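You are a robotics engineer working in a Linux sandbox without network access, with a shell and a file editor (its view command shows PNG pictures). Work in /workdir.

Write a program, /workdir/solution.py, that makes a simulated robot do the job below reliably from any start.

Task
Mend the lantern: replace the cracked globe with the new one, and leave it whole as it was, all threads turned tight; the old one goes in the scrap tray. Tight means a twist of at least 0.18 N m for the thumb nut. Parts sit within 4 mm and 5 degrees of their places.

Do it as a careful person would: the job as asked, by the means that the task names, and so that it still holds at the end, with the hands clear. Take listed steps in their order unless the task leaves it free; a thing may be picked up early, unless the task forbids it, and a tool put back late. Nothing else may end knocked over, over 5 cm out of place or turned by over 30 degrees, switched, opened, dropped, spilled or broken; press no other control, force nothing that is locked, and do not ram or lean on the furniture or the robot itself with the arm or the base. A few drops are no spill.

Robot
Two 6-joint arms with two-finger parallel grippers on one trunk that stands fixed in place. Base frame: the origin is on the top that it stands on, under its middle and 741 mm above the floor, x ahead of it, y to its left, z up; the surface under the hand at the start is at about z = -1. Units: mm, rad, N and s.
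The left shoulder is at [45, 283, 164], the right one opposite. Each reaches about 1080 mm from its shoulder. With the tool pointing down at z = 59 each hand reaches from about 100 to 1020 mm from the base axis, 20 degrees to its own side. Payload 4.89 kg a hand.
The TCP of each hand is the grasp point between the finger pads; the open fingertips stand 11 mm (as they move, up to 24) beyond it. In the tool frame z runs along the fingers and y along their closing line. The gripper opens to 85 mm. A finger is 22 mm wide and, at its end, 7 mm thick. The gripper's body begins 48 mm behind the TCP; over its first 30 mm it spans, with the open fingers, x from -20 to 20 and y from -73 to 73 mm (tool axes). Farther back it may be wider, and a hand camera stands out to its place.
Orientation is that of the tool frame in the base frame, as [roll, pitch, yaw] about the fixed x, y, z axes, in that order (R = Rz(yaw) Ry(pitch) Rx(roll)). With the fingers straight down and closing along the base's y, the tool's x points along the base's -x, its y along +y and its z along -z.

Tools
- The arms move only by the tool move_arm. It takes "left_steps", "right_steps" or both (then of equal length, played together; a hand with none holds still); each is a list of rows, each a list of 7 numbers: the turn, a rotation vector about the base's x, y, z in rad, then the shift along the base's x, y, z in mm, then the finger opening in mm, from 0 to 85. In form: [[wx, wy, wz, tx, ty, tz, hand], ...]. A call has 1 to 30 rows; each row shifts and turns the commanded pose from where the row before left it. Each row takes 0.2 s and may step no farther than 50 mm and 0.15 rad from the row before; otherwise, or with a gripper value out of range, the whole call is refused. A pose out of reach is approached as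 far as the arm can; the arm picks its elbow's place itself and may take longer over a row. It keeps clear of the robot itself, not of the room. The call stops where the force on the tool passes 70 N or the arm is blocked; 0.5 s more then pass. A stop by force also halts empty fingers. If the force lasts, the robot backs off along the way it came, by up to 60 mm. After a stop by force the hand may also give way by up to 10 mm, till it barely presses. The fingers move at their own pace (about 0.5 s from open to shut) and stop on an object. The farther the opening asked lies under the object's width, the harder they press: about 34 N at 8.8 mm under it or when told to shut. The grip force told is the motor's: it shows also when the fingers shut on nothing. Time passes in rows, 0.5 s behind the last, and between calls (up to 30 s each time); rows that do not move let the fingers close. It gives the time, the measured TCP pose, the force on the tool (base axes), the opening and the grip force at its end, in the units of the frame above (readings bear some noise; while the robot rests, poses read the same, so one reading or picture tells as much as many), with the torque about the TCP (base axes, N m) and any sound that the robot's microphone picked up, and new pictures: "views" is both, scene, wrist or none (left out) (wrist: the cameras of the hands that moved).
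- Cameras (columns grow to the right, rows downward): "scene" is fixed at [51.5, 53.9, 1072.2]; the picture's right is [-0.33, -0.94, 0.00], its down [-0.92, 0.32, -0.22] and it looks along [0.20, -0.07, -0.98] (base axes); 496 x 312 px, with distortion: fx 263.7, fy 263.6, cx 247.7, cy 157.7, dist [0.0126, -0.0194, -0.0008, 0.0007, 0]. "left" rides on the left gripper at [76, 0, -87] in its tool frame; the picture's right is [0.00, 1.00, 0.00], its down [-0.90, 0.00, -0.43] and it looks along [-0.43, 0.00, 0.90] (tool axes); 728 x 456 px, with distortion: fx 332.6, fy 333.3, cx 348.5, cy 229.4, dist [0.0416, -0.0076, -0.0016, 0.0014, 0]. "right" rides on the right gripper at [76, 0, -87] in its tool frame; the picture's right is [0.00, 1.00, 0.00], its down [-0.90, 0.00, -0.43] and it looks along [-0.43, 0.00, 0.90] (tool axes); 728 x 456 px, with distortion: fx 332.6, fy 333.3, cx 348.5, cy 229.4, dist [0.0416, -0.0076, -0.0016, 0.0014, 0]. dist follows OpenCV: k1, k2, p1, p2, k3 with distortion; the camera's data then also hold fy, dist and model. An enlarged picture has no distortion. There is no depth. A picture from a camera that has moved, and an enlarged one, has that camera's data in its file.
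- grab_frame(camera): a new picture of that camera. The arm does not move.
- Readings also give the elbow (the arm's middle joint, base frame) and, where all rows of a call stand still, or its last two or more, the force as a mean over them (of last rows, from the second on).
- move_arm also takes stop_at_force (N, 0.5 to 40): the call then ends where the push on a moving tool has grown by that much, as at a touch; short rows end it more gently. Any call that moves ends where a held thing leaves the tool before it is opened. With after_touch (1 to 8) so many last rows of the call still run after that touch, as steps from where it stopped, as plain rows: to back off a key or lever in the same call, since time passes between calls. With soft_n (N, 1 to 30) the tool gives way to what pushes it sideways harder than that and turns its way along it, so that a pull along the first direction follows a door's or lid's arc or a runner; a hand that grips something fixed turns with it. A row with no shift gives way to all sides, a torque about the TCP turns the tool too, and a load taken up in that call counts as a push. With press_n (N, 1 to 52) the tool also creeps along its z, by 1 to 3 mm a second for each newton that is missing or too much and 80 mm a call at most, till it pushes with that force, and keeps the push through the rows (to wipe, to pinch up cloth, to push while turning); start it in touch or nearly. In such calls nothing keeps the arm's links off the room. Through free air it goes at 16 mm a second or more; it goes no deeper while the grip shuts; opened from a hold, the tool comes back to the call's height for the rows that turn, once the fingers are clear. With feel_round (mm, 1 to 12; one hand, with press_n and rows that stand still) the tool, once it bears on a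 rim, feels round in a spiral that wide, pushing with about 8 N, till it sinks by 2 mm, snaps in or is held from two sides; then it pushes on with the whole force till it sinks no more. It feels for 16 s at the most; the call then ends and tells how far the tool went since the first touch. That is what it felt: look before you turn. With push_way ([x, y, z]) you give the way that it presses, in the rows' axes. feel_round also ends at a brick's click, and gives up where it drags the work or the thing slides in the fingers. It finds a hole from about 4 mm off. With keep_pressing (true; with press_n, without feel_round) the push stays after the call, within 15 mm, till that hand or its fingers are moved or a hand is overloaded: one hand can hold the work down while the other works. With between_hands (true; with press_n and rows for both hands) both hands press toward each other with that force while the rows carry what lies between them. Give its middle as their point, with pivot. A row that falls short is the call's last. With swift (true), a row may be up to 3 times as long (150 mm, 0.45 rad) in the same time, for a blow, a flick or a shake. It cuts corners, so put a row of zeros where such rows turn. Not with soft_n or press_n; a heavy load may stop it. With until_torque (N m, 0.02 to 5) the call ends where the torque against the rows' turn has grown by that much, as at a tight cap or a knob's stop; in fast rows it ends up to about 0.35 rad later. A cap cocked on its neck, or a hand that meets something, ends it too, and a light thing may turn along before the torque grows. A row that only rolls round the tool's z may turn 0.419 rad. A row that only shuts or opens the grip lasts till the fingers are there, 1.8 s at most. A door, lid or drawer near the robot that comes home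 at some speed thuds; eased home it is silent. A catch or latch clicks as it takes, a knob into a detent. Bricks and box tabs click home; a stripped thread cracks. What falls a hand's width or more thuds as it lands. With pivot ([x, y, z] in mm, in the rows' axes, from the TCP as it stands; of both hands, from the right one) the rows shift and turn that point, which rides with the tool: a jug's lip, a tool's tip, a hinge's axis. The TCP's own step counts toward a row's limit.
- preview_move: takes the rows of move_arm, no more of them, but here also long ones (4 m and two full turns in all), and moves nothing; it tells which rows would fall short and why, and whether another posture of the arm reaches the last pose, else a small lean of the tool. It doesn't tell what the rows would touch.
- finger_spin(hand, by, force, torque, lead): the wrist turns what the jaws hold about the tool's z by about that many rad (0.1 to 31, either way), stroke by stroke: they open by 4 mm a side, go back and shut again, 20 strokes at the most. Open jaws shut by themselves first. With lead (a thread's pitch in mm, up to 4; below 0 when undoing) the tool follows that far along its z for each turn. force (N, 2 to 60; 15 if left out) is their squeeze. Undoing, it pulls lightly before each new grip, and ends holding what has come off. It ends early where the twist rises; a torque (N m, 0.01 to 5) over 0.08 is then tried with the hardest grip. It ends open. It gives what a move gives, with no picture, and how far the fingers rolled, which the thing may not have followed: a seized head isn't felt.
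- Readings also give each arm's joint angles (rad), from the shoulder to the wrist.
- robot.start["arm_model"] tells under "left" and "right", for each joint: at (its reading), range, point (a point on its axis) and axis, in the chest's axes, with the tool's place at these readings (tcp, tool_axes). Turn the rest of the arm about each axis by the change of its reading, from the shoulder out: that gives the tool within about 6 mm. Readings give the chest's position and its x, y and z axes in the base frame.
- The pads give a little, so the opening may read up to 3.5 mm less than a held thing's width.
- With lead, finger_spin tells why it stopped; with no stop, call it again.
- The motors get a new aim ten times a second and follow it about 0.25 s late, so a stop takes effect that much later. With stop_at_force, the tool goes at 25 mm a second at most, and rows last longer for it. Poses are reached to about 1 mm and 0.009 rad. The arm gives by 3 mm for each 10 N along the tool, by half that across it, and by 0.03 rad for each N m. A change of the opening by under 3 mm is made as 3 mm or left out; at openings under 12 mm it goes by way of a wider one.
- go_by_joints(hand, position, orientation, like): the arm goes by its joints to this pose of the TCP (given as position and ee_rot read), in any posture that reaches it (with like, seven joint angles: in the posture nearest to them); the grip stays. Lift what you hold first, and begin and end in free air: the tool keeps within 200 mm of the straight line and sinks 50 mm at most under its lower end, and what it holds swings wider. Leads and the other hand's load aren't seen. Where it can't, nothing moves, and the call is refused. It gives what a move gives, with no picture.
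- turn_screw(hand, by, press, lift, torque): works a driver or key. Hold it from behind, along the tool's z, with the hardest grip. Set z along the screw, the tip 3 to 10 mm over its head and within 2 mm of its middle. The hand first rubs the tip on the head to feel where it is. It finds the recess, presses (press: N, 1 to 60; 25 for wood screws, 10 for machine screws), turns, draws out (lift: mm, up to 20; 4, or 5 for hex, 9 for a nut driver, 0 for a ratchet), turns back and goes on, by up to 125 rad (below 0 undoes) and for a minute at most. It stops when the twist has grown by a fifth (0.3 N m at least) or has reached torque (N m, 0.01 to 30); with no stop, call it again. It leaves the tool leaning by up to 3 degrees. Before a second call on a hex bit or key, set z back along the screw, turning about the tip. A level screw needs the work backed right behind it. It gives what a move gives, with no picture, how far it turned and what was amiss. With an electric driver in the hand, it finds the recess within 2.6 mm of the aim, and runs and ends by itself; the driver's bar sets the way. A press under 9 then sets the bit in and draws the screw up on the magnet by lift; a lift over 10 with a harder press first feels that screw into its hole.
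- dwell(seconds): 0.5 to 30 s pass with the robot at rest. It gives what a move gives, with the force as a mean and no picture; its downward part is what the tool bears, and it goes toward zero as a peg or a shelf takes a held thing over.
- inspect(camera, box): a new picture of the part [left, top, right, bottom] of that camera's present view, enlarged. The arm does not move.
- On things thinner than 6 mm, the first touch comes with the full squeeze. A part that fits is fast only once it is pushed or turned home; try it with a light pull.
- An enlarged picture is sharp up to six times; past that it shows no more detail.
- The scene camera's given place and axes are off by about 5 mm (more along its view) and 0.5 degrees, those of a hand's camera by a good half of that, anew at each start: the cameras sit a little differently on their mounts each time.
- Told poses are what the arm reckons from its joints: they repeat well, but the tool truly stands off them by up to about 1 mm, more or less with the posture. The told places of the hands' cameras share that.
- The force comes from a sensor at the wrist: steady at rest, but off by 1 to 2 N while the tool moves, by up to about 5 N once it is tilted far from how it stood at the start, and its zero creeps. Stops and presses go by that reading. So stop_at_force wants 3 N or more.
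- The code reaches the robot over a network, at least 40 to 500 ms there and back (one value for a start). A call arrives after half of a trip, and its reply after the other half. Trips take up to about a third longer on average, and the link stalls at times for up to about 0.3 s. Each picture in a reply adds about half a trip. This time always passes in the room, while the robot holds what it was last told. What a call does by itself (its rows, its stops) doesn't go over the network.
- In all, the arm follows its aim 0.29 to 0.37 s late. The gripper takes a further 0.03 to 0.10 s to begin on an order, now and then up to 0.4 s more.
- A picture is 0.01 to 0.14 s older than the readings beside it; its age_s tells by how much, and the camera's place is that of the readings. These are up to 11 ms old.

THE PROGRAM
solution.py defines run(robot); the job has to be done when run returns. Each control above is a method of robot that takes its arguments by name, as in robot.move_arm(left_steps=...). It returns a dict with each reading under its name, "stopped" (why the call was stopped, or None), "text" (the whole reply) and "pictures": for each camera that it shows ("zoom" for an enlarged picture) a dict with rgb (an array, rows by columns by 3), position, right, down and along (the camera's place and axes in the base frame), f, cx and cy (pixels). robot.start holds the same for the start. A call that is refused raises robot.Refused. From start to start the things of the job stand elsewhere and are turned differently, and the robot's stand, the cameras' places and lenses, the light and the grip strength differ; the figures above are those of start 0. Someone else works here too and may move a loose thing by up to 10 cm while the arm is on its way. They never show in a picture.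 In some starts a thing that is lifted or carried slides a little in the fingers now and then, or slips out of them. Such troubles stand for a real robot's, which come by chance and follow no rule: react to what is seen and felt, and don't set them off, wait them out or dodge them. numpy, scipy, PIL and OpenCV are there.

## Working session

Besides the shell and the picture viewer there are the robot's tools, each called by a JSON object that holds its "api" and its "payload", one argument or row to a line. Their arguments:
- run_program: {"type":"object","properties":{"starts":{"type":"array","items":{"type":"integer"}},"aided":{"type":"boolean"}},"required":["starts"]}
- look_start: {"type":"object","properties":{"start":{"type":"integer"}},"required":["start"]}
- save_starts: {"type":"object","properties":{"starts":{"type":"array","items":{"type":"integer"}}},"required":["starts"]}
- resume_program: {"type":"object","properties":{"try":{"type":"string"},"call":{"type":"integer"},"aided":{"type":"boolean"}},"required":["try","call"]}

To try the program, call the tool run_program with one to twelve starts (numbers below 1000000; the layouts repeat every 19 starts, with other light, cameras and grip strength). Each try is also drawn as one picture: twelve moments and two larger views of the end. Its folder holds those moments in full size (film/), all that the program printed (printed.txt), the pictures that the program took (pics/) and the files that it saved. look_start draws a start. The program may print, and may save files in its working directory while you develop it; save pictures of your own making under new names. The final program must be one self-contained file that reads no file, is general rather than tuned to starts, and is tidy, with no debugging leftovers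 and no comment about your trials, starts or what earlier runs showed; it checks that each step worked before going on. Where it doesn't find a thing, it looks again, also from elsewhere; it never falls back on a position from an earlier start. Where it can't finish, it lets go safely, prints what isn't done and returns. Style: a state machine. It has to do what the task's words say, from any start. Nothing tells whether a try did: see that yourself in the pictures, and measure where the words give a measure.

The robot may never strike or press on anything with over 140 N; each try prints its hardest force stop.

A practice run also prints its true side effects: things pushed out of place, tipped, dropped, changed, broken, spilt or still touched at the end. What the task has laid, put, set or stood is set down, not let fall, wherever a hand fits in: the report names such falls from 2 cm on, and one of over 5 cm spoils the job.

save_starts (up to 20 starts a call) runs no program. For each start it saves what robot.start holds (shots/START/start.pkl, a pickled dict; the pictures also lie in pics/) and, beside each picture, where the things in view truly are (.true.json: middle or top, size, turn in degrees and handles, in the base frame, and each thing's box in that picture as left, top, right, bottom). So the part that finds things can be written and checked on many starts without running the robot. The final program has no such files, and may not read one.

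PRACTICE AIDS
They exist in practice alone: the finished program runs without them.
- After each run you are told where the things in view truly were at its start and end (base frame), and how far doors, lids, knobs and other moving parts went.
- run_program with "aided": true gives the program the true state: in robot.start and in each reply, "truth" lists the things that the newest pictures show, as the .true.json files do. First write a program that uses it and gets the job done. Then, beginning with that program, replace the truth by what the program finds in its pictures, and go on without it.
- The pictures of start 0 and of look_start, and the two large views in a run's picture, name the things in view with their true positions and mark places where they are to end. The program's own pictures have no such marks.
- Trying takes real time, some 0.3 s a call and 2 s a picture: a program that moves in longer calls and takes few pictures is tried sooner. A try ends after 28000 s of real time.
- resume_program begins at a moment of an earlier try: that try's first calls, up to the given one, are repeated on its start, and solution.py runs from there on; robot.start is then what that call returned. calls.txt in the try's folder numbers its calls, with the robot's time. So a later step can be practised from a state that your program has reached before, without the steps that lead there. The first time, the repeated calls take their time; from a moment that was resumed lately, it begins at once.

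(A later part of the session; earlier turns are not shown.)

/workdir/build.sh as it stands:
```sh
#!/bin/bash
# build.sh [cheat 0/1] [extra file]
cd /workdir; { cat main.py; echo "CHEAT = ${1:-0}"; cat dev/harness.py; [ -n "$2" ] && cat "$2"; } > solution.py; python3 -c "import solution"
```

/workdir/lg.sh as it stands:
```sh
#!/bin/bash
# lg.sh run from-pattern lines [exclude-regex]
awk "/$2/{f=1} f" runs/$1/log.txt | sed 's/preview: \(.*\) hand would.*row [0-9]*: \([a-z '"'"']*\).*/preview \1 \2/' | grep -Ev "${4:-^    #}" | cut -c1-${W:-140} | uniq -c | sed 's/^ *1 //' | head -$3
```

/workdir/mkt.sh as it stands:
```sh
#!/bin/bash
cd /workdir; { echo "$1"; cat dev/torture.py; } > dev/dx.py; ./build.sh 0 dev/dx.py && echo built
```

{"api": "run_program", "payload": {
  "starts": [14,2],
  "aided": true
}}

```text
start 14: the program ran to its end; ended at 2524 s after 1379 calls; force stops 0; side effects: wl hood was dropped, not set down; wl nut was dropped, not set down; picture: runs/044_start14/film.png
truly, at the start (base frame, mm): hire lantern middle [245.0, -16.0, 97.0], turned -136.0 degrees; new globe middle [193.0, -225.0, 33.0], turned -95.0 degrees; lantern hood middle [245.0, -16.0, 167.0], turned -136.0 degrees; thumb nut middle [245.0, -16.0, 192.0], turned -136.0 degrees; cracked globe middle [245.0, -16.0, 113.0], turned -136.0 degrees; scrap tray inside top [310.0, 155.0, -1.0], turned -104.0 degrees; lantern leaflet middle [475.0, -192.0, 128.0], turned -97.0 degrees; scrap tray middle [310.0, 155.0, 10.0], turned -104.0 degrees
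truly, at the end (base frame, mm): 
13 of 13 []

start 2: the program ran to its end; ended at 2990 s after 1835 calls; force stops 0; side effects: wl nut was dropped, not set down; wl hood was dropped, not set down; picture: runs/044_start2/film.png
truly, at the start (base frame, mm): hire lantern middle [195.0, 64.0, 101.0], turned -129.0 degrees; new globe middle [96.0, -190.0, 37.0], turned -146.0 degrees; lantern hood middle [195.0, 64.0, 172.0], turned -129.0 degrees; thumb nut middle [195.0, 64.0, 197.0], turned -129.0 degrees; cracked globe middle [195.0, 64.0, 117.0], turned -129.0 degrees; scrap tray inside top [274.0, 269.0, 4.0], turned -98.0 degrees; lantern leaflet middle [482.0, 62.0, 132.0], turned -115.0 degrees
truly, at the end (base frame, mm): hire lantern middle [195.0, 62.0, 101.0], turned -125.0 degrees; new globe middle [124.0, -114.0, 37.0], turned -150.0 degrees; lantern hood middle [260.0, -251.0, 17.0], turned -85.0 degrees; thumb nut middle [200.0, -115.0, 8.0], turned 1.0 degrees; cracked globe middle [321.0, 124.0, 37.0], turned 135.0 degrees; scrap tray inside top [261.0, 273.0, 4.0], turned -88.0 degrees
13 of 13 []
```

```bash
cd /workdir; grep -c "STATE drag" runs/044*/log.txt; grep -c LEANT runs/044*/log.txt; grep -h PRINT runs/044*/log.txt | sort | uniq -c; grep -v "preview\|^    #" runs/044_start2/log.txt | grep -A2 "STATE drag" | cut -c1-110 | grep -v "^--\|LOC" | head -30; cp main.py main_v5.py; ./mkt.sh 'SEED=1; ROUNDS=(4,3,4,4); KINDS=["lantern","tray","intray","leaflet","lantern","base"]; T_TILTS=[0.5,0.9]'
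```

```text
runs/044_start14/log.txt:4
runs/044_start2/log.txt:4
runs/044_start14/log.txt:1
runs/044_start2/log.txt:0
      1   PRINT Setback: the cracked globe is not between the fingers.
      3   PRINT Setback: the cracked globe slipped out of the fingers.
      2   PRINT Setback: the hand met something on the way down to the thumb nut.
      1   PRINT Setback: the hood slipped out of the fingers.
      1   PRINT Setback: the thumb nut is not between the fingers.
      6   PRINT Setback: the thumb nut slipped out of the fingers.
STATE drag thumb nut TABLE right #514 787s
   MOVED thumb nut [242. 326.  14.] [237. 329.  12.] 0
STATE drag thumb nut TABLE right #525 815s
   MOVED thumb nut [235. 327.  12.] [240. 327.  12.] 2
STATE drag thumb nut TABLE right #536 844s
   MOVED thumb nut [240. 327.  12.] [241. 324.  12.] 0
   MOVED scrap tray inside [264. 275.   4.] [266. 272.   4.] None
STATE drag thumb nut TABLE right #547 873s
   MOVED thumb nut [241. 324.  12.] [254. 299.  12.] 0
built
```

{"api": "run_program", "payload": {
  "starts": [4,5,7,15],
  "aided": true
}}

```text
start 4: the program ran to its end; ended at 2178 s after 1325 calls; force stops 0; side effects: wl cracked on the floor; wl cracked was dropped, not set down; wl hood was dropped, not set down; wl nut was dropped, not set down; picture: runs/045_start4/film.png
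truly, at the start (base frame, mm): hire lantern middle [274.0, -41.0, 98.0], turned -142.0 degrees; new globe middle [220.0, -255.0, 34.0], turned 0.0 degrees; lantern hood middle [274.0, -41.0, 168.0], turned -142.0 degrees; thumb nut middle [274.0, -41.0, 193.0], turned -142.0 degrees; cracked globe middle [274.0, -41.0, 114.0], turned -142.0 degrees; scrap tray inside top [213.0, 146.0, 0.0], turned -82.0 degrees; lantern leaflet middle [584.0, -112.0, 129.0], turned -87.0 degrees
truly, at the end (base frame, mm): hire lantern middle [273.0, -41.0, 98.0], turned -141.0 degrees; new globe middle [380.0, 140.0, 34.0], turned -102.0 degrees; lantern hood middle [187.0, 106.0, 27.0], turned -77.0 degrees; thumb nut middle [365.0, -190.0, 4.0], turned 30.0 degrees; scrap tray inside top [214.0, 142.0, 0.0], turned -82.0 degrees; scrap tray middle [214.0, 142.0, 11.0], turned -82.0 degrees; lantern leaflet middle [584.0, -112.0, 129.0], turned -87.0 degrees
8 of 10 ["hood intray #501 FAIL the step 'decide' was needed too often [215.0, 133.0, 17.0] 180", 'cracked globe lantern #671 FAIL the cracked globe was not found [433.0, -2323.0, -715.0] 90']

start 5: the program ran to its end; ended at 3906 s after 3458 calls; force stops 0; side effects: wl cracked broken; wl cracked was dropped, not set down; wl nut was dropped, not set down; wl hood was dropped, not set down; picture: runs/045_start5/film.png
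truly, at the start (base frame, mm): hire lantern middle [203.0, -76.0, 95.0], turned -84.0 degrees; new globe middle [236.0, -282.0, 31.0], turned 155.0 degrees; lantern hood middle [203.0, -76.0, 165.0], turned -84.0 degrees; thumb nut middle [203.0, -76.0, 190.0], turned -84.0 degrees; scrap tray inside top [213.0, 207.0, -3.0], turned -86.0 degrees; enamel mug middle [677.0, -486.0, 33.0], turned -80.0 degrees; lantern leaflet middle [490.0, -136.0, 126.0], turned -95.0 degrees
truly, at the end (base frame, mm): hire lantern middle [203.0, -76.0, 95.0], turned -83.0 degrees; new globe middle [320.0, -131.0, 31.0], turned 115.0 degrees; lantern hood middle [395.0, 214.0, 10.0], turned 73.0 degrees; thumb nut middle [317.0, 86.0, 1.0], turned -67.0 degrees; cracked globe middle [6897.0, -260.0, -60728.0], turned 164.0 degrees; scrap tray inside top [213.0, 212.0, -3.0], turned -87.0 degrees; lantern leaflet middle [492.0, -137.0, 126.0], turned -95.0 degrees
8 of 10 ["thumb nut intray #122 FAIL the step 'decide' was needed too often [324.0, 48.0, 7.0] 90", 'cracked globe lantern #789 FAIL the cracked globe was not found [6897.0, -260.0, -60728.0] 59']

start 7: the program ran to its end; ended at 2141 s after 1365 calls; force stops 0; side effects: wl globe broken; picture: runs/045_start7/film.png
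truly, at the start (base frame, mm): hire lantern middle [203.0, 98.0, 93.0], turned -119.0 degrees; new globe middle [205.0, -189.0, 29.0], turned 165.0 degrees; lantern hood middle [203.0, 98.0, 164.0], turned -119.0 degrees; thumb nut middle [203.0, 98.0, 189.0], turned -119.0 degrees; scrap tray inside top [186.0, 275.0, -4.0], turned -76.0 degrees; lantern leaflet middle [480.0, 0.0, 125.0], turned -80.0 degrees
truly, at the end (base frame, mm): hire lantern middle [203.0, 98.0, 93.0], turned -118.0 degrees; new globe middle [6599.0, 1918.0, -60773.0], turned -21.0 degrees; lantern hood middle [366.0, -339.0, 9.0], turned 121.0 degrees; thumb nut middle [290.0, -55.0, 0.0], turned 114.0 degrees; cracked globe middle [186.0, -56.0, 29.0], turned -172.0 degrees; scrap tray inside top [161.0, 289.0, -4.0], turned -77.0 degrees
11 of 12 ['new globe lantern #1256 FAIL the new globe was not found [6599.0, 1918.0, -60773.0] 131']

start 15: the program ran to its end; ended at 2772 s after 2385 calls; force stops 0; side effects: wl scrap was pushed out of place; wl cracked was dropped, not set down; wl hood was dropped, not set down; wl nut was dropped, not set down; picture: runs/045_start15/film.png
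truly, at the start (base frame, mm): hire lantern middle [332.0, 147.0, 95.0], turned -72.0 degrees; new globe middle [109.0, -118.0, 31.0], turned 43.0 degrees; lantern hood middle [332.0, 147.0, 165.0], turned -72.0 degrees; thumb nut middle [332.0, 147.0, 190.0], turned -72.0 degrees; cracked globe middle [332.0, 147.0, 111.0], turned -72.0 degrees; scrap tray inside top [154.0, 96.0, -3.0], turned 103.0 degrees; lantern leaflet middle [574.0, 135.0, 126.0], turned -66.0 degrees
truly, at the end (base frame, mm): hire lantern middle [327.0, 145.0, 95.0], turned -64.0 degrees; new globe middle [230.0, -160.0, 31.0], turned 10.0 degrees; lantern hood middle [369.0, -41.0, 10.0], turned -20.0 degrees; thumb nut middle [518.0, 36.0, 1.0], turned -80.0 degrees; cracked globe middle [334.0, -150.0, 31.0], turned -35.0 degrees; scrap tray inside top [243.0, -10.0, -3.0], turned -19.0 degrees; scrap tray middle [243.0, -10.0, 8.0], turned -19.0 degrees
9 of 11 ['thumb nut base #219 FAIL the thumb nut was not found [508.0, 32.0, 6.0] 55', "cracked globe intray #677 FAIL the step 'decide' was needed too often [186.0, 54.0, 37.0] 68"]
```

```bash
cd /workdir; X="LOC|TOPP|PROP|preview|^    #|NONE|STATE (lift|turn_up|recover|carry|set_down)"; for a in "4 671" "5 789" "7 1256" "15 677"; do set -- $a; echo "== $1"; W=120 ./lg.sh 045_start$1 "#$2 " 9 "$X"; done; grep -B3 LEANT runs/044_start14/log.txt | cut -c1-170; grep -c LEANT runs/045*/log.txt
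```

```text
== 4
  INJECT cracked globe lantern 0.5 [ 203.9 -140.3  198. ]
   MOVED cracked globe [ 312. -280.   25.] [  455. -1126.  -715.] 90
   MOVED cracked globe [  455. -1126.  -715.] [  449. -1447.  -715.] 90
   MOVED cracked globe [  449. -1447.  -715.] [  442. -1833.  -715.] 90
   MOVED cracked globe [  442. -1833.  -715.] [  438. -2029.  -715.] 90
STATE search cracked globe TABLE right #676 1354s
  LOST ('cracked globe', [438.0, -2029.0, -715.0], 90)
   MOVED cracked globe [  438. -2029.  -715.] [  437. -2085.  -715.] 90
   MOVED cracked globe [  437. -2085.  -715.] [  434. -2271.  -715.] 90
== 5
  INJECT cracked globe lantern 0.5 [314.2 -27.8 150.5]
   MOVED cracked globe [ 259. -157.   22.] [  6897.   -260. -60728.] 59
STATE search cracked globe TABLE left #794 1495s
  LOST ('cracked globe', [6897.0, -260.0, -60728.0], 59)
  WRONG v200 cracked globe (array([ -60.6, -353.6,   -6.5]), 1.5707963267948966, np.float64(-2.6179938779914944)) ([6897
STATE approach cracked globe TABLE right #874 1616s
  PRINT No hand gets at the cracked globe where it seems to be.
STATE search cracked globe TABLE left #1064 1627s
  LOST ('cracked globe', [6897.0, -260.0, -60728.0], 59)
== 7
  INJECT new globe lantern 0.9 [106.2 148.2 242.2]
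   MOVED new globe [-125.  189.   20.] [  6599.   1918. -60773.] 131
STATE search new globe TABLE left #1261 1997s
  LOST ('new globe', [6599.0, 1918.0, -60773.0], 131)
  EXC Failure('the new globe was not found')
  PRINT Not finished, as the new globe was not found: the new globe is not on the lantern; the hood is not on the lanter
OUT thumb nut tray #123 ok#209
OUT thumb nut leaflet #212 ok#241
OUT thumb nut lantern #244 ok#332
== 15
  INJECT cracked globe intray -0.5 [154.   96.  187.5]
   MOVED scrap tray inside [152.  95.  -3.] [158.  91.  -3.] None
   MOVED scrap tray [152.  95.   8.] [158.  91.   8.] 0
STATE search cracked globe TABLE right #682 1115s
  LOST ('cracked globe', [186.0, 54.0, 37.0], 68)
  WRONG v173 cracked globe (array([ 21.4, -31.3,  -7. ]), 1.5707963267948966, np.float64(-3.141592653589793)) ([186.0, 5
STATE approach cracked globe TABLE right #706 1140s
STATE search cracked globe TABLE right #919 1223s
  LOST ('cracked globe', [186.0, 54.0, 37.0], 68)
STATE turn_up thumb nut TABLE left #691 1187s
STATE carry thumb nut TABLE left #691 1187s
    #693 1192s l 16  [150.9, 124.3, 254.6] j0.46 F [0.4, 1.5, -1.0] T 0.13 g 27.7 42.1  
  LEANT the left upper arm leant on something, up to 7 N
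runs/045_start15/log.txt:0
runs/045_start4/log.txt:0
runs/045_start5/log.txt:1
runs/045_start7/log.txt:0
```

```bash
cd /workdir; X="LOC|TOPP|PROP|preview|^    #|NONE|STATE (lift|turn_up|recover|carry|set_down|approach)|LOST|tray inside"; grep -v preview runs/045_start5/log.txt | grep -B3 LEANT | cut -c1-170;  W=110 ./lg.sh 045_start15 "#919 " 400 "$X" | grep -B8 -A8 -m1 "MOVED scrap"; echo == 5; W=110 ./lg.sh 045_start5 "#122 " 45 "$X"; echo == 4; W=110 ./lg.sh 045_start4 "#501 " 30 "$X"
```

```text
  PRINT Setback: the new globe is caught.
STATE recover new globe TABLE right #3108 3379s
    #3109 3382s r 9  [73.2, -259.2, 304.3] j-0.11 F [1.0, 0.1, -0.4] T -0.03 g 56.3 34.7  
  LEANT the right upper arm leant on something, up to 23 N
STATE let_go new globe TABLE right #2198 2443s
STATE grasp new globe TABLE right #2206 2452s
  INJECT new globe intray 0.9 [146.  106.  258.1]
   MOVED cracked globe [183.  53.  37.] [184.  49.  37.] 67
STATE search new globe TABLE right #2221 2483s
STATE grasp new globe TABLE left #2245 2515s
   MOVED cracked globe [184.  49.  37.] [173.  59.  26.] 90
   MOVED cracked globe [173.  59.  26.] [173.  58.  41.] 90
   MOVED scrap tray [159.  91.   8.] [159.  91.  24.] 0
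   MOVED cracked globe [173.  58.  41.] [174.  54. 299.] 90
   MOVED scrap tray [159.  91.  24.] [159.  91. 282.] 1
   MOVED cracked globe [174.  54. 299.] [ 358. -143.   73.] 5
   MOVED scrap tray [159.  91. 282.] [ 225. -133.  277.] 90
   MOVED cracked globe [ 358. -143.   73.] [ 346. -144.   31.] 0
   MOVED scrap tray [ 225. -133.  277.] [ 225. -132.  114.] 90
   MOVED scrap tray [ 225. -132.  114.] [ 225. -133.   53.] 90
  EXC Setback('something is in the way under the new globe')
== 5
  INJECT thumb nut intray 0.9 [214.  204.  147.5]
STATE search thumb nut TABLE right #127 237s
STATE grasp thumb nut TABLE right #149 260s
STATE let_go thumb nut TABLE right #160 295s
STATE grasp thumb nut TABLE right #170 315s
STATE let_go thumb nut TABLE right #180 343s
STATE grasp thumb nut TABLE right #188 360s
STATE let_go thumb nut TABLE right #198 386s
STATE grasp thumb nut TABLE right #206 403s
STATE let_go thumb nut TABLE right #216 429s
   MOVED thumb nut [320.  49.   7.] [316.  50.   7.] 90
STATE grasp thumb nut TABLE right #224 445s
STATE let_go thumb nut TABLE right #234 471s
   MOVED thumb nut [320.  49.   7.] [325.  48.   7.] 90
STATE grasp thumb nut TABLE right #242 488s
STATE let_go thumb nut TABLE right #251 513s
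STATE grasp thumb nut TABLE right #259 530s
STATE let_go thumb nut TABLE right #269 556s
STATE grasp thumb nut TABLE right #277 573s
STATE let_go thumb nut TABLE right #287 600s
STATE grasp thumb nut TABLE right #295 616s
STATE let_go thumb nut TABLE right #305 643s
STATE grasp thumb nut TABLE right #313 659s
STATE let_go thumb nut TABLE right #323 686s
   MOVED thumb nut [320.  48.   7.] [317.  49.   7.] 90
STATE grasp thumb nut TABLE right #331 702s
STATE let_go thumb nut TABLE right #341 730s
   MOVED thumb nut [320.  49.   7.] [313.  51.   7.] 90
STATE grasp thumb nut TABLE right #349 746s
STATE let_go thumb nut TABLE right #359 773s
   MOVED thumb nut [320.  49.   7.] [324.  48.   7.] 90
  PRINT Not finished, as the step 'decide' was needed too often: the new globe is not on the lantern; the thum
STATE grasp hood TABLE right #367 790s
  INJECT hood intray -0.9 [212.  208.  215.4]
STATE search hood TABLE right #382 819s
STATE grasp hood TABLE right #399 840s
STATE let_go hood TABLE right #410 871s
STATE grasp hood TABLE right #418 879s
  INJECT hood intray -0.5 [212.  210.  216.5]
STATE search hood TABLE right #433 910s
STATE grasp hood TABLE right #454 938s
STATE let_go hood TABLE right #465 969s
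STATE grasp hood TABLE right #473 977s
  EXC Slipped('the hood slipped out of the fingers')
  PRINT Setback: the hood slipped out of the fingers.
== 4
  INJECT hood intray -0.5 [210.  146.  221.3]
   MOVED scrap tray [209. 147.  11.] [212. 142.  11.] 0
STATE search hood TABLE left #506 950s
STATE drag hood TABLE left #527 980s
   MOVED lantern hood [232. 107.  17.] [219. 124.  17.] 180
STATE drag hood TABLE left #538 1007s
   MOVED lantern hood [220. 124.  17.] [210. 145.  17.] 180
STATE drag hood TABLE left #549 1034s
   MOVED lantern hood [210. 146.  17.] [216. 133.  17.] 180
STATE drag hood TABLE left #560 1061s
   MOVED lantern hood [216. 133.  17.] [209. 158.  17.] 180
STATE drag hood TABLE left #571 1088s
   MOVED lantern hood [210. 158.  17.] [212. 143.  17.] 180
STATE drag hood TABLE left #582 1117s
   MOVED lantern hood [212. 143.  17.] [218. 124.  17.] 180
STATE drag hood TABLE left #593 1147s
   MOVED lantern hood [218. 124.  17.] [213. 147.  17.] 180
STATE drag hood TABLE left #604 1174s
   MOVED lantern hood [212. 147.  17.] [214. 128.  17.] 180
STATE drag hood TABLE left #615 1202s
   MOVED lantern hood [214. 128.  17.] [209. 148.  17.] 180
STATE drag hood TABLE left #627 1232s
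   MOVED lantern hood [209. 148.  17.] [214. 130.  17.] 180
STATE drag hood TABLE left #639 1266s
   MOVED lantern hood [214. 130.  17.] [209. 151.  17.] 180
STATE drag hood TABLE left #650 1296s
   MOVED lantern hood [209. 151.  17.] [215. 133.  17.] 180
  PRINT Not finished, as the step 'decide' was needed too often: the new globe is not on the lantern; the hood
STATE grasp cracked globe TABLE right #661 1323s
  INJECT cracked globe lantern 0.5 [ 203.9 -140.3  198. ]
```

```bash
cd /workdir && wc -l main.py && sed -n 1,420p main.py
```

```text
1527 main.py
"""Mend the lantern: swap its cracked globe for the new one.

A state machine unscrews the thumb nut, sets nut and hood aside, stands the
cracked globe in the scrap tray, builds the lantern up again round the new globe
and turns the nut tight. One arm works at a time while the other rests aloft.
Things are found with the hand cameras. Units are mm, rad and N; the place of a
round thing is the middle of its foot.
"""
from collections import Counter, namedtuple
from enum import Enum, auto
from itertools import product

import cv2
import numpy as np
from scipy.ndimage import distance_transform_edt, gaussian_filter, maximum_filter
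from scipy.optimize import least_squares
from scipy.spatial.transform import Rotation

# ---------------------------------------------------------------- the things

# rings: level circular edges (radii, height); patches: (colour, inner radius, outer radius, height).
Shape = namedtuple("Shape", "rings patches")
# A coloured rectangle whose length rises at `slope`, with its middle at `height`.
Panel = namedtuple("Panel", "colour width length slope height")
# width: across the jaws; opening: of the jaws round it; grip: the TCP over its foot; seat: its foot over the table
# when it is on the lantern; lying: its lean when it lies on its side; barrels: its cylinders (radius, from, to).
Part = namedtuple("Part", "name colour radius height width opening grip seat lying barrels shape")

QUARTER = np.pi / 2
NUT = Part("thumb nut", "brass", 14, 16, 28, 44, 26.5, 189, QUARTER, ((14, -3, 8), (6.5, -8, -3)),
           Shape((((14.05, 3.25), 16),), (("warm", 6, 13, 16),)))
HOOD = Part("hood", "green", 50, 34, 42, 62, 40, 155, 2.31, ((50, -17, -16), (21, -3, 16)),
            Shape((((50,), 1), ((19,), 34)), (("green", 25, 48, 5),)))
OLD_GLOBE = Part("cracked globe", "soot", 28.5, 75, 57, 85, 78.5, 80, QUARTER, ((28.5, -37.5, 37.5),),
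                 Shape((((28, 25.3), 75), ((28.3,), 0)), (("glass", 25, 29, 75),)))
NEW_GLOBE = OLD_GLOBE._replace(name="new globe", colour="glass")
GLOBES = {OLD_GLOBE, NEW_GLOBE}
NECK_ON_TOP = Shape((((6.5,), 16), ((6.5,), 11)), ())
BRIM_ON_TOP = Shape((((49.8, 5.8), 34),), (("green", 10, 48, 34),))
BURNER = Shape((((55.9,), 36), ((35.1, 31.8), 87.5)), (("green", 42, 54, 40),))
ROD_TIP = Shape((((2.1,), 203), ((3.0,), 201.5)), ())
TRAY = Panel("red", 150, 120, 0, 22)
LEAFLET = Panel("white", 420, 298, 1.08, 133)

TRAY_FLOOR = 4
LANTERN_TOP = 205
PITCH = 1.0
THREAD = 6.0            # how much higher the nut stands once it is off its thread
TIGHT = 0.18            # N m

# ---------------------------------------------------------------- the robot

UP = np.array([0.0, 0.0, 1.0])
WORK_MIDDLE = np.array([300.0, 0.0, 0.0])
TRAVEL = 300            # height of the empty hand over the table, clear of everything
LOOKOUT = 420           # its height to search from
ROLL = 2.8              # usable roll of the wrist, to either side
STAND_OFF = 60          # the hand stands this far beyond a place to look past what it holds
MARGIN = 2              # between the generous models of the hand and of the things round it
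ROOM = (660, 600)       # for wrist and elbow, ahead and to either side, since walls may stand by the table
UPPER_ARM, FOREARM, KNUCKLE, HAND = 425, 392, 100, 242
ROBOT_POSTS = [(0, 0, 18, 300), (0, 0, 50, 100), (50, 0, 30, 100), (60, 420, 78, 100), (60, -420, 78, 100)]

# How the hand meets a part: its tilt, the part's lean toward its yaw, and whether it takes a lying part by the two
# ends or only presses on top of it with shut fingers.
Stance = namedtuple("Stance", "tilt lean by_ends on_top", defaults=(0.0, 0.0, False, False))
TILTS = (0, -0.3, 0.3, -0.6, 0.6)


class Setback(Exception):
    """A step went wrong, but the job can go on after a new look."""


class Slipped(Setback):
    """The held part has left the fingers."""


class Failure(Exception):
    """The job cannot be finished."""


def wrap(angle):
    return (angle + np.pi) % (2 * np.pi) - np.pi


def ramp(value, low, high):
    return np.clip((value - low) / (high - low), 0, 1)


def apart(a, b):
    """The level distance between points."""
    return np.linalg.norm(np.asarray(a)[..., :2] - np.asarray(b)[..., :2], axis=-1)


def unit(vector):
    return vector / np.linalg.norm(vector, axis=-1, keepdims=True)


def ahead(yaw):
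    return np.array([np.cos(yaw), np.sin(yaw), 0.0])


def pointing(yaw, tilt=0.0):
    """The tool pointing down, its camera looking toward `yaw` and its fingers raised that way by `tilt`."""
    return Rotation.from_euler("yz", [np.pi - tilt, yaw])


def leaning(yaw, lean):
    """The upright, leant by that angle toward `yaw`."""
    return np.cos(lean) * UP + np.sin(lean) * ahead(yaw)


def to_middle(part, lean):
    """From the place of a part that rests at that lean up to its middle."""
    return max(radius * np.sin(lean) - end * np.cos(lean) for radius, *ends in part.barrels for end in ends) * UP


def tip_reach(gap):
    """How far the fingertips stand beyond the TCP."""
    return np.interp(gap, [28, 42, 57, 70, 85], [24, 22.4, 19.8, 16.5, 11])


def grid(centre, half, step):
    """The points of a level square grid, rows along x and columns along y."""
    i, j = np.mgrid[-half:half + 1, -half:half + 1] * step
    return np.stack([i, j, 0 * i], axis=-1) + centre


# ---------------------------------------------------------------- seeing

class View:
    """An undistorted picture of a hand camera, with the fingers and their load masked out."""

    def __init__(self, picture, tcp, tool, gap, mount):
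        self.rgb = picture["rgb"].astype(np.float32)
        self.tool = tool
        self.lens = np.array([[picture["f"], 0, picture["cx"]], [0, picture["f"], picture["cy"]], [0, 0, 1]])
        self.told_origin = np.array(picture["position"])
        self.told_axes = np.array([picture[axis] for axis in ("right", "down", "along")])
        self.remount(mount)
        self.valid = np.ones(self.rgb.shape[:2], np.float32)
        y, z = gap / 2, tip_reach(gap)
        pad = [(y - 0.5, z), (y + 8, z), (y + 8, z - 40), (y - 0.5, z - 40)]
        link = [(y + 12, z - 20), (y + 32, z - 52), (y + 32, -60), (12, -60), (y + 4, z - 38)]
        for outline in (pad, link):
            for side in (-1, 1):
                self.hide(tcp + np.array([(x, side * b, c) for x in (-12, 12) for b, c in outline]) @ tool.T)

    def remount(self, mount):
        """Correct the camera's told place by a shift and a turn in the tool's axes."""
        self.origin = self.told_origin + self.tool @ mount[:3]
        self.matrix = self.lens @ self.told_axes @ Rotation.from_rotvec(-self.tool @ mount[3:]).as_matrix()

    def hide(self, corners):
        cv2.fillConvexPoly(self.valid, cv2.convexHull(self.project(corners).astype(np.int32)), 0)

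    def hide_round(self, place, outline):
        """Mask out a round thing, given as circles (radius, height) over its place."""
        round_about = np.array([ahead(angle) for angle in np.arange(0, 6.2, 0.3)])
        self.hide(np.vstack([place + radius * round_about + height * UP for radius, height in outline]))

    def project(self, points):
        scaled = (points - self.origin) @ self.matrix.T
        return scaled[..., :2] / np.maximum(scaled[..., 2:], 1)

    def at(self, image, points):
        """The values of an image of this view's size where the points show, 0 outside."""
        col, row = np.clip(self.project(points) + 1.5, 0, np.add(image.shape[::-1], 1)).astype(int).T
        return np.pad(image, 1)[row, col]

    def on_plane(self, pixel, z):
        ray = np.linalg.solve(self.matrix, [*pixel, 1])
        return self.origin + ray * (z - self.origin[2]) / ray[2]

    def plan(self, centre, half, step):
        """The colours and their validity at the points of grid(centre, half, step)."""
        corner = centre - [half * step, half * step, 0] - self.origin
        warp = self.matrix @ np.column_stack([(0, step, 0), (step, 0, 0), corner])
        pixels = step * self.lens[0, 0] / np.linalg.norm(centre - self.origin)
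        rgb = cv2.GaussianBlur(self.rgb, (0, 0), 0.4 * pixels) if pixels > 1 else self.rgb
        flags = cv2.INTER_LINEAR | cv2.WARP_INVERSE_MAP
        return [cv2.warpPerspective(image, warp, (2 * half + 1,) * 2, flags=flags) for image in (rgb, self.valid)]


def colour(rgb, name):
    """How far each pixel is of that colour, from 0 to 1."""
    r, g, b = np.moveaxis(np.log(rgb + 8), -1, 0)
    if name == "green":
        return ramp(g - r, 0.05, 0.25) * ramp(g - b, -0.1, 0.05)
    if name == "warm":
        return ramp(r - g, -0.12, -0.04)
    if name == "brass":
        return np.maximum(ramp(g - b, 0.45, 0.55), ramp(g, 5.3, 5.4)) * ramp(r - g, -0.12, -0.04)
    if name == "red":
        return ramp(r - 2 * g + b, 0.25, 0.45) * ramp(r - g, 0.2, 0.4)
    if name == "white":
        return ramp(np.abs(r - b), 0.3, 0.15) * ramp(g, 4.7, 5.0)
    if name == "soot":
        return np.maximum(ramp(r, 4.7, 4.3), ramp(np.abs(r - b), 0.3, 0.15))
    if name == "glass":
        return ramp(np.abs(r - b), 0.42, 0.25) * ramp(g, 4.3, 4.7)
    return ramp(r - b, 0.2, 0.3) * ramp(np.abs(r - 2 * g + b), 0.35, 0.25)      # wood


def edges(rgb, valid):
    """Thin edges as complex numbers: their clearness up to 1, at twice the angle of their normal."""
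    gx, gy = np.gradient(cv2.GaussianBlur(np.log(rgb + 25), (0, 0), 0.9), axis=(0, 1))
    field = ((gx + 1j * gy) ** 2).mean(axis=2)
    power, normal = np.abs(field), np.angle(field) / 2
    rows, cols = np.indices(power.shape, np.float32)
    crest = cv2.erode(valid, np.ones((3, 3))) > 0.9
    for way in (-1, 1):
        crest &= power >= cv2.remap(power, cols + way * np.sin(normal), rows + way * np.cos(normal), cv2.INTER_LINEAR)
    return crest * field / (power + 0.012 ** 2)


def match(view, shape, centre, half, step):
    """How well the shape fits, from 0 to 1, at each point of grid(centre, half, step)."""
    def layer(radius, height):
        rim = int(radius / step) + 4
        i, j = np.mgrid[-rim:rim + 1, -rim:rim + 1]
        return *view.plan(centre + height * UP, half + rim, step), (i + 1j * j) * step

    def gather(image, kernel):
        rim = len(kernel) // 2
        return cv2.filter2D(image.astype(np.float32), -1, kernel.astype(np.float32))[rim:-rim, rim:-rim]

    scores = []
    for radii, height in shape.rings:
        rgb, valid, spoke = layer(max(radii), height)
        field = edges(rgb, valid)
        for radius in radii:
            ring = np.exp(-0.6 * ((np.abs(spoke) - radius) / step) ** 2 + 2j * np.angle(spoke))
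            scores.append((gather(field.real, ring.real) + gather(field.imag, ring.imag)) * step / (2 * np.pi * radius))
    score = np.mean(scores, axis=0)
    for name, inner, outer, height in shape.patches:
        rgb, valid, spoke = layer(outer, height)
        band = (np.abs(spoke) >= inner) & (np.abs(spoke) <= outer)
        share = gather(colour(rgb, name) * valid, band) / (gather(valid, band) + 1)
        score *= 0.3 + 0.7 * ramp(share, 0.05, 0.5)
    return score


def best_match(views, shape, centre, reach, step, shun=()):
    """The likeliest place within reach of centre and outside the circles to shun, and its score."""
    half = int(reach / step)
    maps = [match(view, shape, centre, half, step) for view in views]
    score = maps[0] if len(maps) == 1 else np.mean([maximum_filter(one, 5) for one in maps], axis=0)
    places = grid(centre, half, step)
    for middle, radius in shun:
        score[apart(places, middle) < radius] = 0
    best = np.unravel_index(score.argmax(), score.shape)
    return places[best], float(score[best])


def fit(view, rings, guess, slack):
    """Refine a place, its height free by about `slack`; also the share of the rings that edges bear out."""
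    step, rays, owner, circles = 0.25, [], [], []
    for radii, height in rings:
        middle, half = guess + height * UP, int((max(radii) + 3) / step)
        field = edges(*view.plan(middle, half, step))
        i, j = np.nonzero(np.abs(field) > 0.3)
        spoke = (i - half + 1j * (j - half)) * step
        radial = np.cos(np.angle(field[i, j]) - 2 * np.angle(spoke)) > 0.5
        for radius in radii:
            near = spoke[radial & (np.abs(np.abs(spoke) - radius) < 2.5)]
            rays += list(np.c_[near.real, near.imag, 0 * near.real] + middle - view.origin)
            owner += [len(circles)] * len(near)
            circles.append((radius, height))
    if len(rays) < 20:
        return guess, 0.0
    rays, owner = np.array(rays), np.array(owner)
    radii, heights = np.array(circles)[owner].T

    def spokes(place):
        hits = view.origin + rays * ((place[2] + heights - view.origin[2]) / rays[:, 2])[:, None] - place
        return hits[:, 0] + 1j * hits[:, 1]

    def misses(place):
        return np.abs(spokes(place)) - radii

    shift = np.zeros(3)
    for width in (1.0, 0.7, 0.5, 0.4, 0.4):
        weight = np.exp(-0.25 * (misses(guess + shift) / width) ** 2) / np.sqrt(radii)
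        shift = least_squares(lambda s: np.r_[weight * misses(guess + s), 0.5 * s[2] / slack], shift, method="lm").x
    place = guess + shift
    close = np.abs(misses(place)) < 0.6
    sectors = np.angle(spokes(place), deg=True) // 10
    return place, len(set(zip(owner[close], sectors[close]))) / (36 * len(circles))


def locate(view, shape, guess, reach, rises=(0,), slack=0.3, step=1.0, least=0.25):
    """The exact place of the shape near the guess, at one of these heights over it, or None."""
    tries = [best_match([view], shape, guess + rise * UP, reach, step) for rise in rises]
    place, score = max(tries, key=lambda found: found[1])
    place, support = fit(view, shape.rings, place, slack)
    return place if score > least and support > 0.4 else None


def outline(barrel, middles, axis, eye):
    """The two ends and the two sides of a cylinder's outline as seen from the eye, for each of the middles."""
    radius, first, last = barrel
    across = radius * unit(np.cross(axis, eye - middles))[:, None]
    arc = np.linspace(0, np.pi, 5 + int(radius / 2))[:, None]
    side = np.linspace(first, last, 1 + int(2 * (last - first) ** 0.5))[:, None] * axis
    for way, along in ((-1, first), (1, last)):
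        end = middles[:, None] + along * axis
        bulge = np.cross(axis, across) * np.sign(way * (eye - end) @ axis)[..., None]
        yield end + np.cos(arc) * across + np.sin(arc) * bulge
        yield middles[:, None] + way * across + side


def outline_match(view, rgb, part, lean, middles, yaws, tolerance):
    """How well the outlines of the leaning part fit, from 0 to about 1, for each yaw at each of the middles."""
    scale = min(1.5 * np.linalg.norm(middles.mean(axis=0) - view.origin) / view.lens[0, 0] / tolerance, 1)
    field = edges(*(cv2.resize(image, None, None, scale, scale, cv2.INTER_AREA) for image in (rgb, view.valid)))
    field = np.pad(3.5 * gaussian_filter(field, 1.5), 1)

    def along(line):
        pixels = (view.project(line) + 0.5) * scale
        col, row = np.clip((pixels[:, 1:] + pixels[:, :-1]) / 2 + 1, 0, np.subtract(field.shape[::-1], 1)).astype(int).T
        run, fall = np.diff(pixels, axis=1).T
        return (field[row, col] * np.exp(2j * np.arctan2(fall, run))).real

    def lines(yaw):
        axis = leaning(yaw, lean)
        return [line for barrel in part.barrels for line in outline(barrel, middles, axis, view.origin)]

    return np.array([np.vstack([along(line) for line in lines(yaw)]).mean(axis=0) for yaw in yaws])


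def find_toppled(view, part, lean, centre, reach):
    """The likeliest way that the part rests at that lean within reach of centre: its score, and place, lean and yaw."""
    tint = colour(view.rgb, part.colour)
    # Of nut and hood only the silhouette counts, which shows about three quarters of their barrels' outlines.
    rgb, showing = (view.rgb, 1) if part in GLOBES else (np.dstack([100 + 100 * tint] * 3), 0.75)
    middle, yaw, span, step, swing = centre + to_middle(part, lean), 0.0, reach, min(part.radius / 7, 4), np.pi
    for count in (37, 11, 11):
        middles = grid(middle, int(span / step), step).reshape(-1, 3)
        middles = middles[view.at(maximum_filter(tint, 9) * view.valid, middles) > 0.5]
        if not len(middles):
            return 0.0, (centre, lean, yaw)
        yaws = yaw + np.linspace(-swing, swing, count)
        scores = outline_match(view, rgb, part, lean, middles, yaws, max(step / 2, 0.2 + 0.015 * part.width))
        i, j = np.unravel_index(scores.argmax(), scores.shape)
        middle, yaw, span, step, swing = middles[j], yaws[i], 1.5 * step, step / 2.5, 2.5 * swing / count
    return scores.max() / showing, (middle - to_middle(part, lean), lean, yaw)


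def find_loose(view, part, guess, reach):
    """The place, lean and yaw of a loose part near the guess, or None."""
    place = locate(view, part.shape, guess, reach, least=0.5 if part is NUT else 0.44)
    if part is NUT and place is not None:
        flipped, score = best_match([view], NECK_ON_TOP, place, 2, 0.5)
        return (flipped, np.pi, 0.0) if score > 0.22 else (place, 0.0, 0.0)
    if place is not None:
        return place, 0.0, 0.0
    flipped = locate(view, BRIM_ON_TOP, guess, reach, least=0.5) if part is HOOD else None
    if flipped is not None:
        return flipped, np.pi, 0.0
    score, found = find_toppled(view, part, part.lying, guess, reach)
    if score > 0.52:
        return found
    if part is NUT:
        return None
    propped = [find_toppled(view, part, lean, guess, reach) for lean in np.arange(0.3, part.lying - 0.2, 0.2)]
    score, found = max(propped, key=lambda scored: scored[0])
    return found if score > (0.8 if part in GLOBES else 0.55) else None


def is_sooty(view, place):
    """Whether the globe that stands there is the old one, whose wall is much darker than its rim."""
    toward = np.arctan2(*(view.origin - place)[1::-1])
    arc = np.array([ahead(toward + turn) for turn in np.linspace(-0.7, 0.7, 15)])
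    pixels = view.project(place + np.array([28.5 * arc + 38 * UP, 26.7 * arc + 75 * UP]))
    wall, rim = np.median(cv2.remap(view.rgb[..., 2], pixels.astype(np.float32), None, cv2.INTER_LINEAR), axis=1)
    return wall < 0.33 * rim


def find_panel(views, panel, centre, reach):
    """The place and the yaw of the panel within reach of centre, or None."""
    u, v = (axis.ravel() for axis in np.meshgrid(np.linspace(-1, 1, 7), np.linspace(-1, 1, 7)))
    rim = np.maximum(np.abs(u), np.abs(v)) == 1
    weight = np.r_[np.full(len(u), 1 / len(u)), np.full(rim.sum(), -1 / rim.sum())]
    masks = [cv2.GaussianBlur((colour(view.rgb, panel.colour) - 0.4) * view.valid, (0, 0), 2) for view in views]
    x, y, yaw = centre[0], centre[1], 0.0
    for span, step, swing, notch, margin in ((reach, 16, QUARTER, 0.1, 10), (20, 2, 0.16, 0.02, 4)):
        along, across = (np.r_[w * (size / 2 - margin), w[rim] * (size / 2 + margin)]
                         for w, size in ((u, panel.length), (v, panel.width)))
        flat, z = along * np.cos(panel.slope) + 1j * across, centre[2] + panel.height + along * np.sin(panel.slope)
        shifts = np.arange(-span, span + 1, step)
        places = (x + shifts[:, None] + 1j * (y + shifts)).ravel()
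        found = []
        for turn in yaw + np.arange(-swing, swing, notch):
            level = places[:, None] + flat * np.exp(1j * turn)
            points = np.stack(np.broadcast_arrays(level.real, level.imag, z), axis=-1)
            scores = np.mean([weight @ view.at(mask, points) for view, mask in zip(views, masks)], axis=0)
            best = scores.argmax()
            found.append((scores[best], places[best].real, places[best].imag, turn))
        score, x, y, yaw = max(found)
    return (np.array([x, y, centre[2]]), yaw) if score > 0.2 else None


def solve_mount(views, lantern):
    """A camera's error on its mount, from views all round the whole lantern; its place; the misfit."""
    shape = lantern_shape([OLD_GLOBE, HOOD, NUT])
    guesses = [best_match([view], shape, lantern, 16, 1.0)[0] for view in views]
    spread = np.array([3, 3, 3, 0.005, 0.005, 0.005])
    unknown = np.zeros(8)

    def misses(values):
        for view in views:
            view.remount(values[:6] * spread)
        return np.ravel([(view.on_plane(pixel, z) - lantern)[:2] - values[6:] for view, pixel, z in sightings])

    for _ in range(3):
        sightings = [(view, view.project(fit(view, [ring], guess, 10)[0] + ring[1] * UP), lantern[2] + ring[1])
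                     for view, guess in zip(views, guesses) for ring in shape.rings]
        unknown = least_squares(lambda values: np.r_[misses(values) / 0.15, values[:6]], unknown, loss="soft_l1").x
        misfit = np.percentile(np.abs(misses(unknown)), 90)
```

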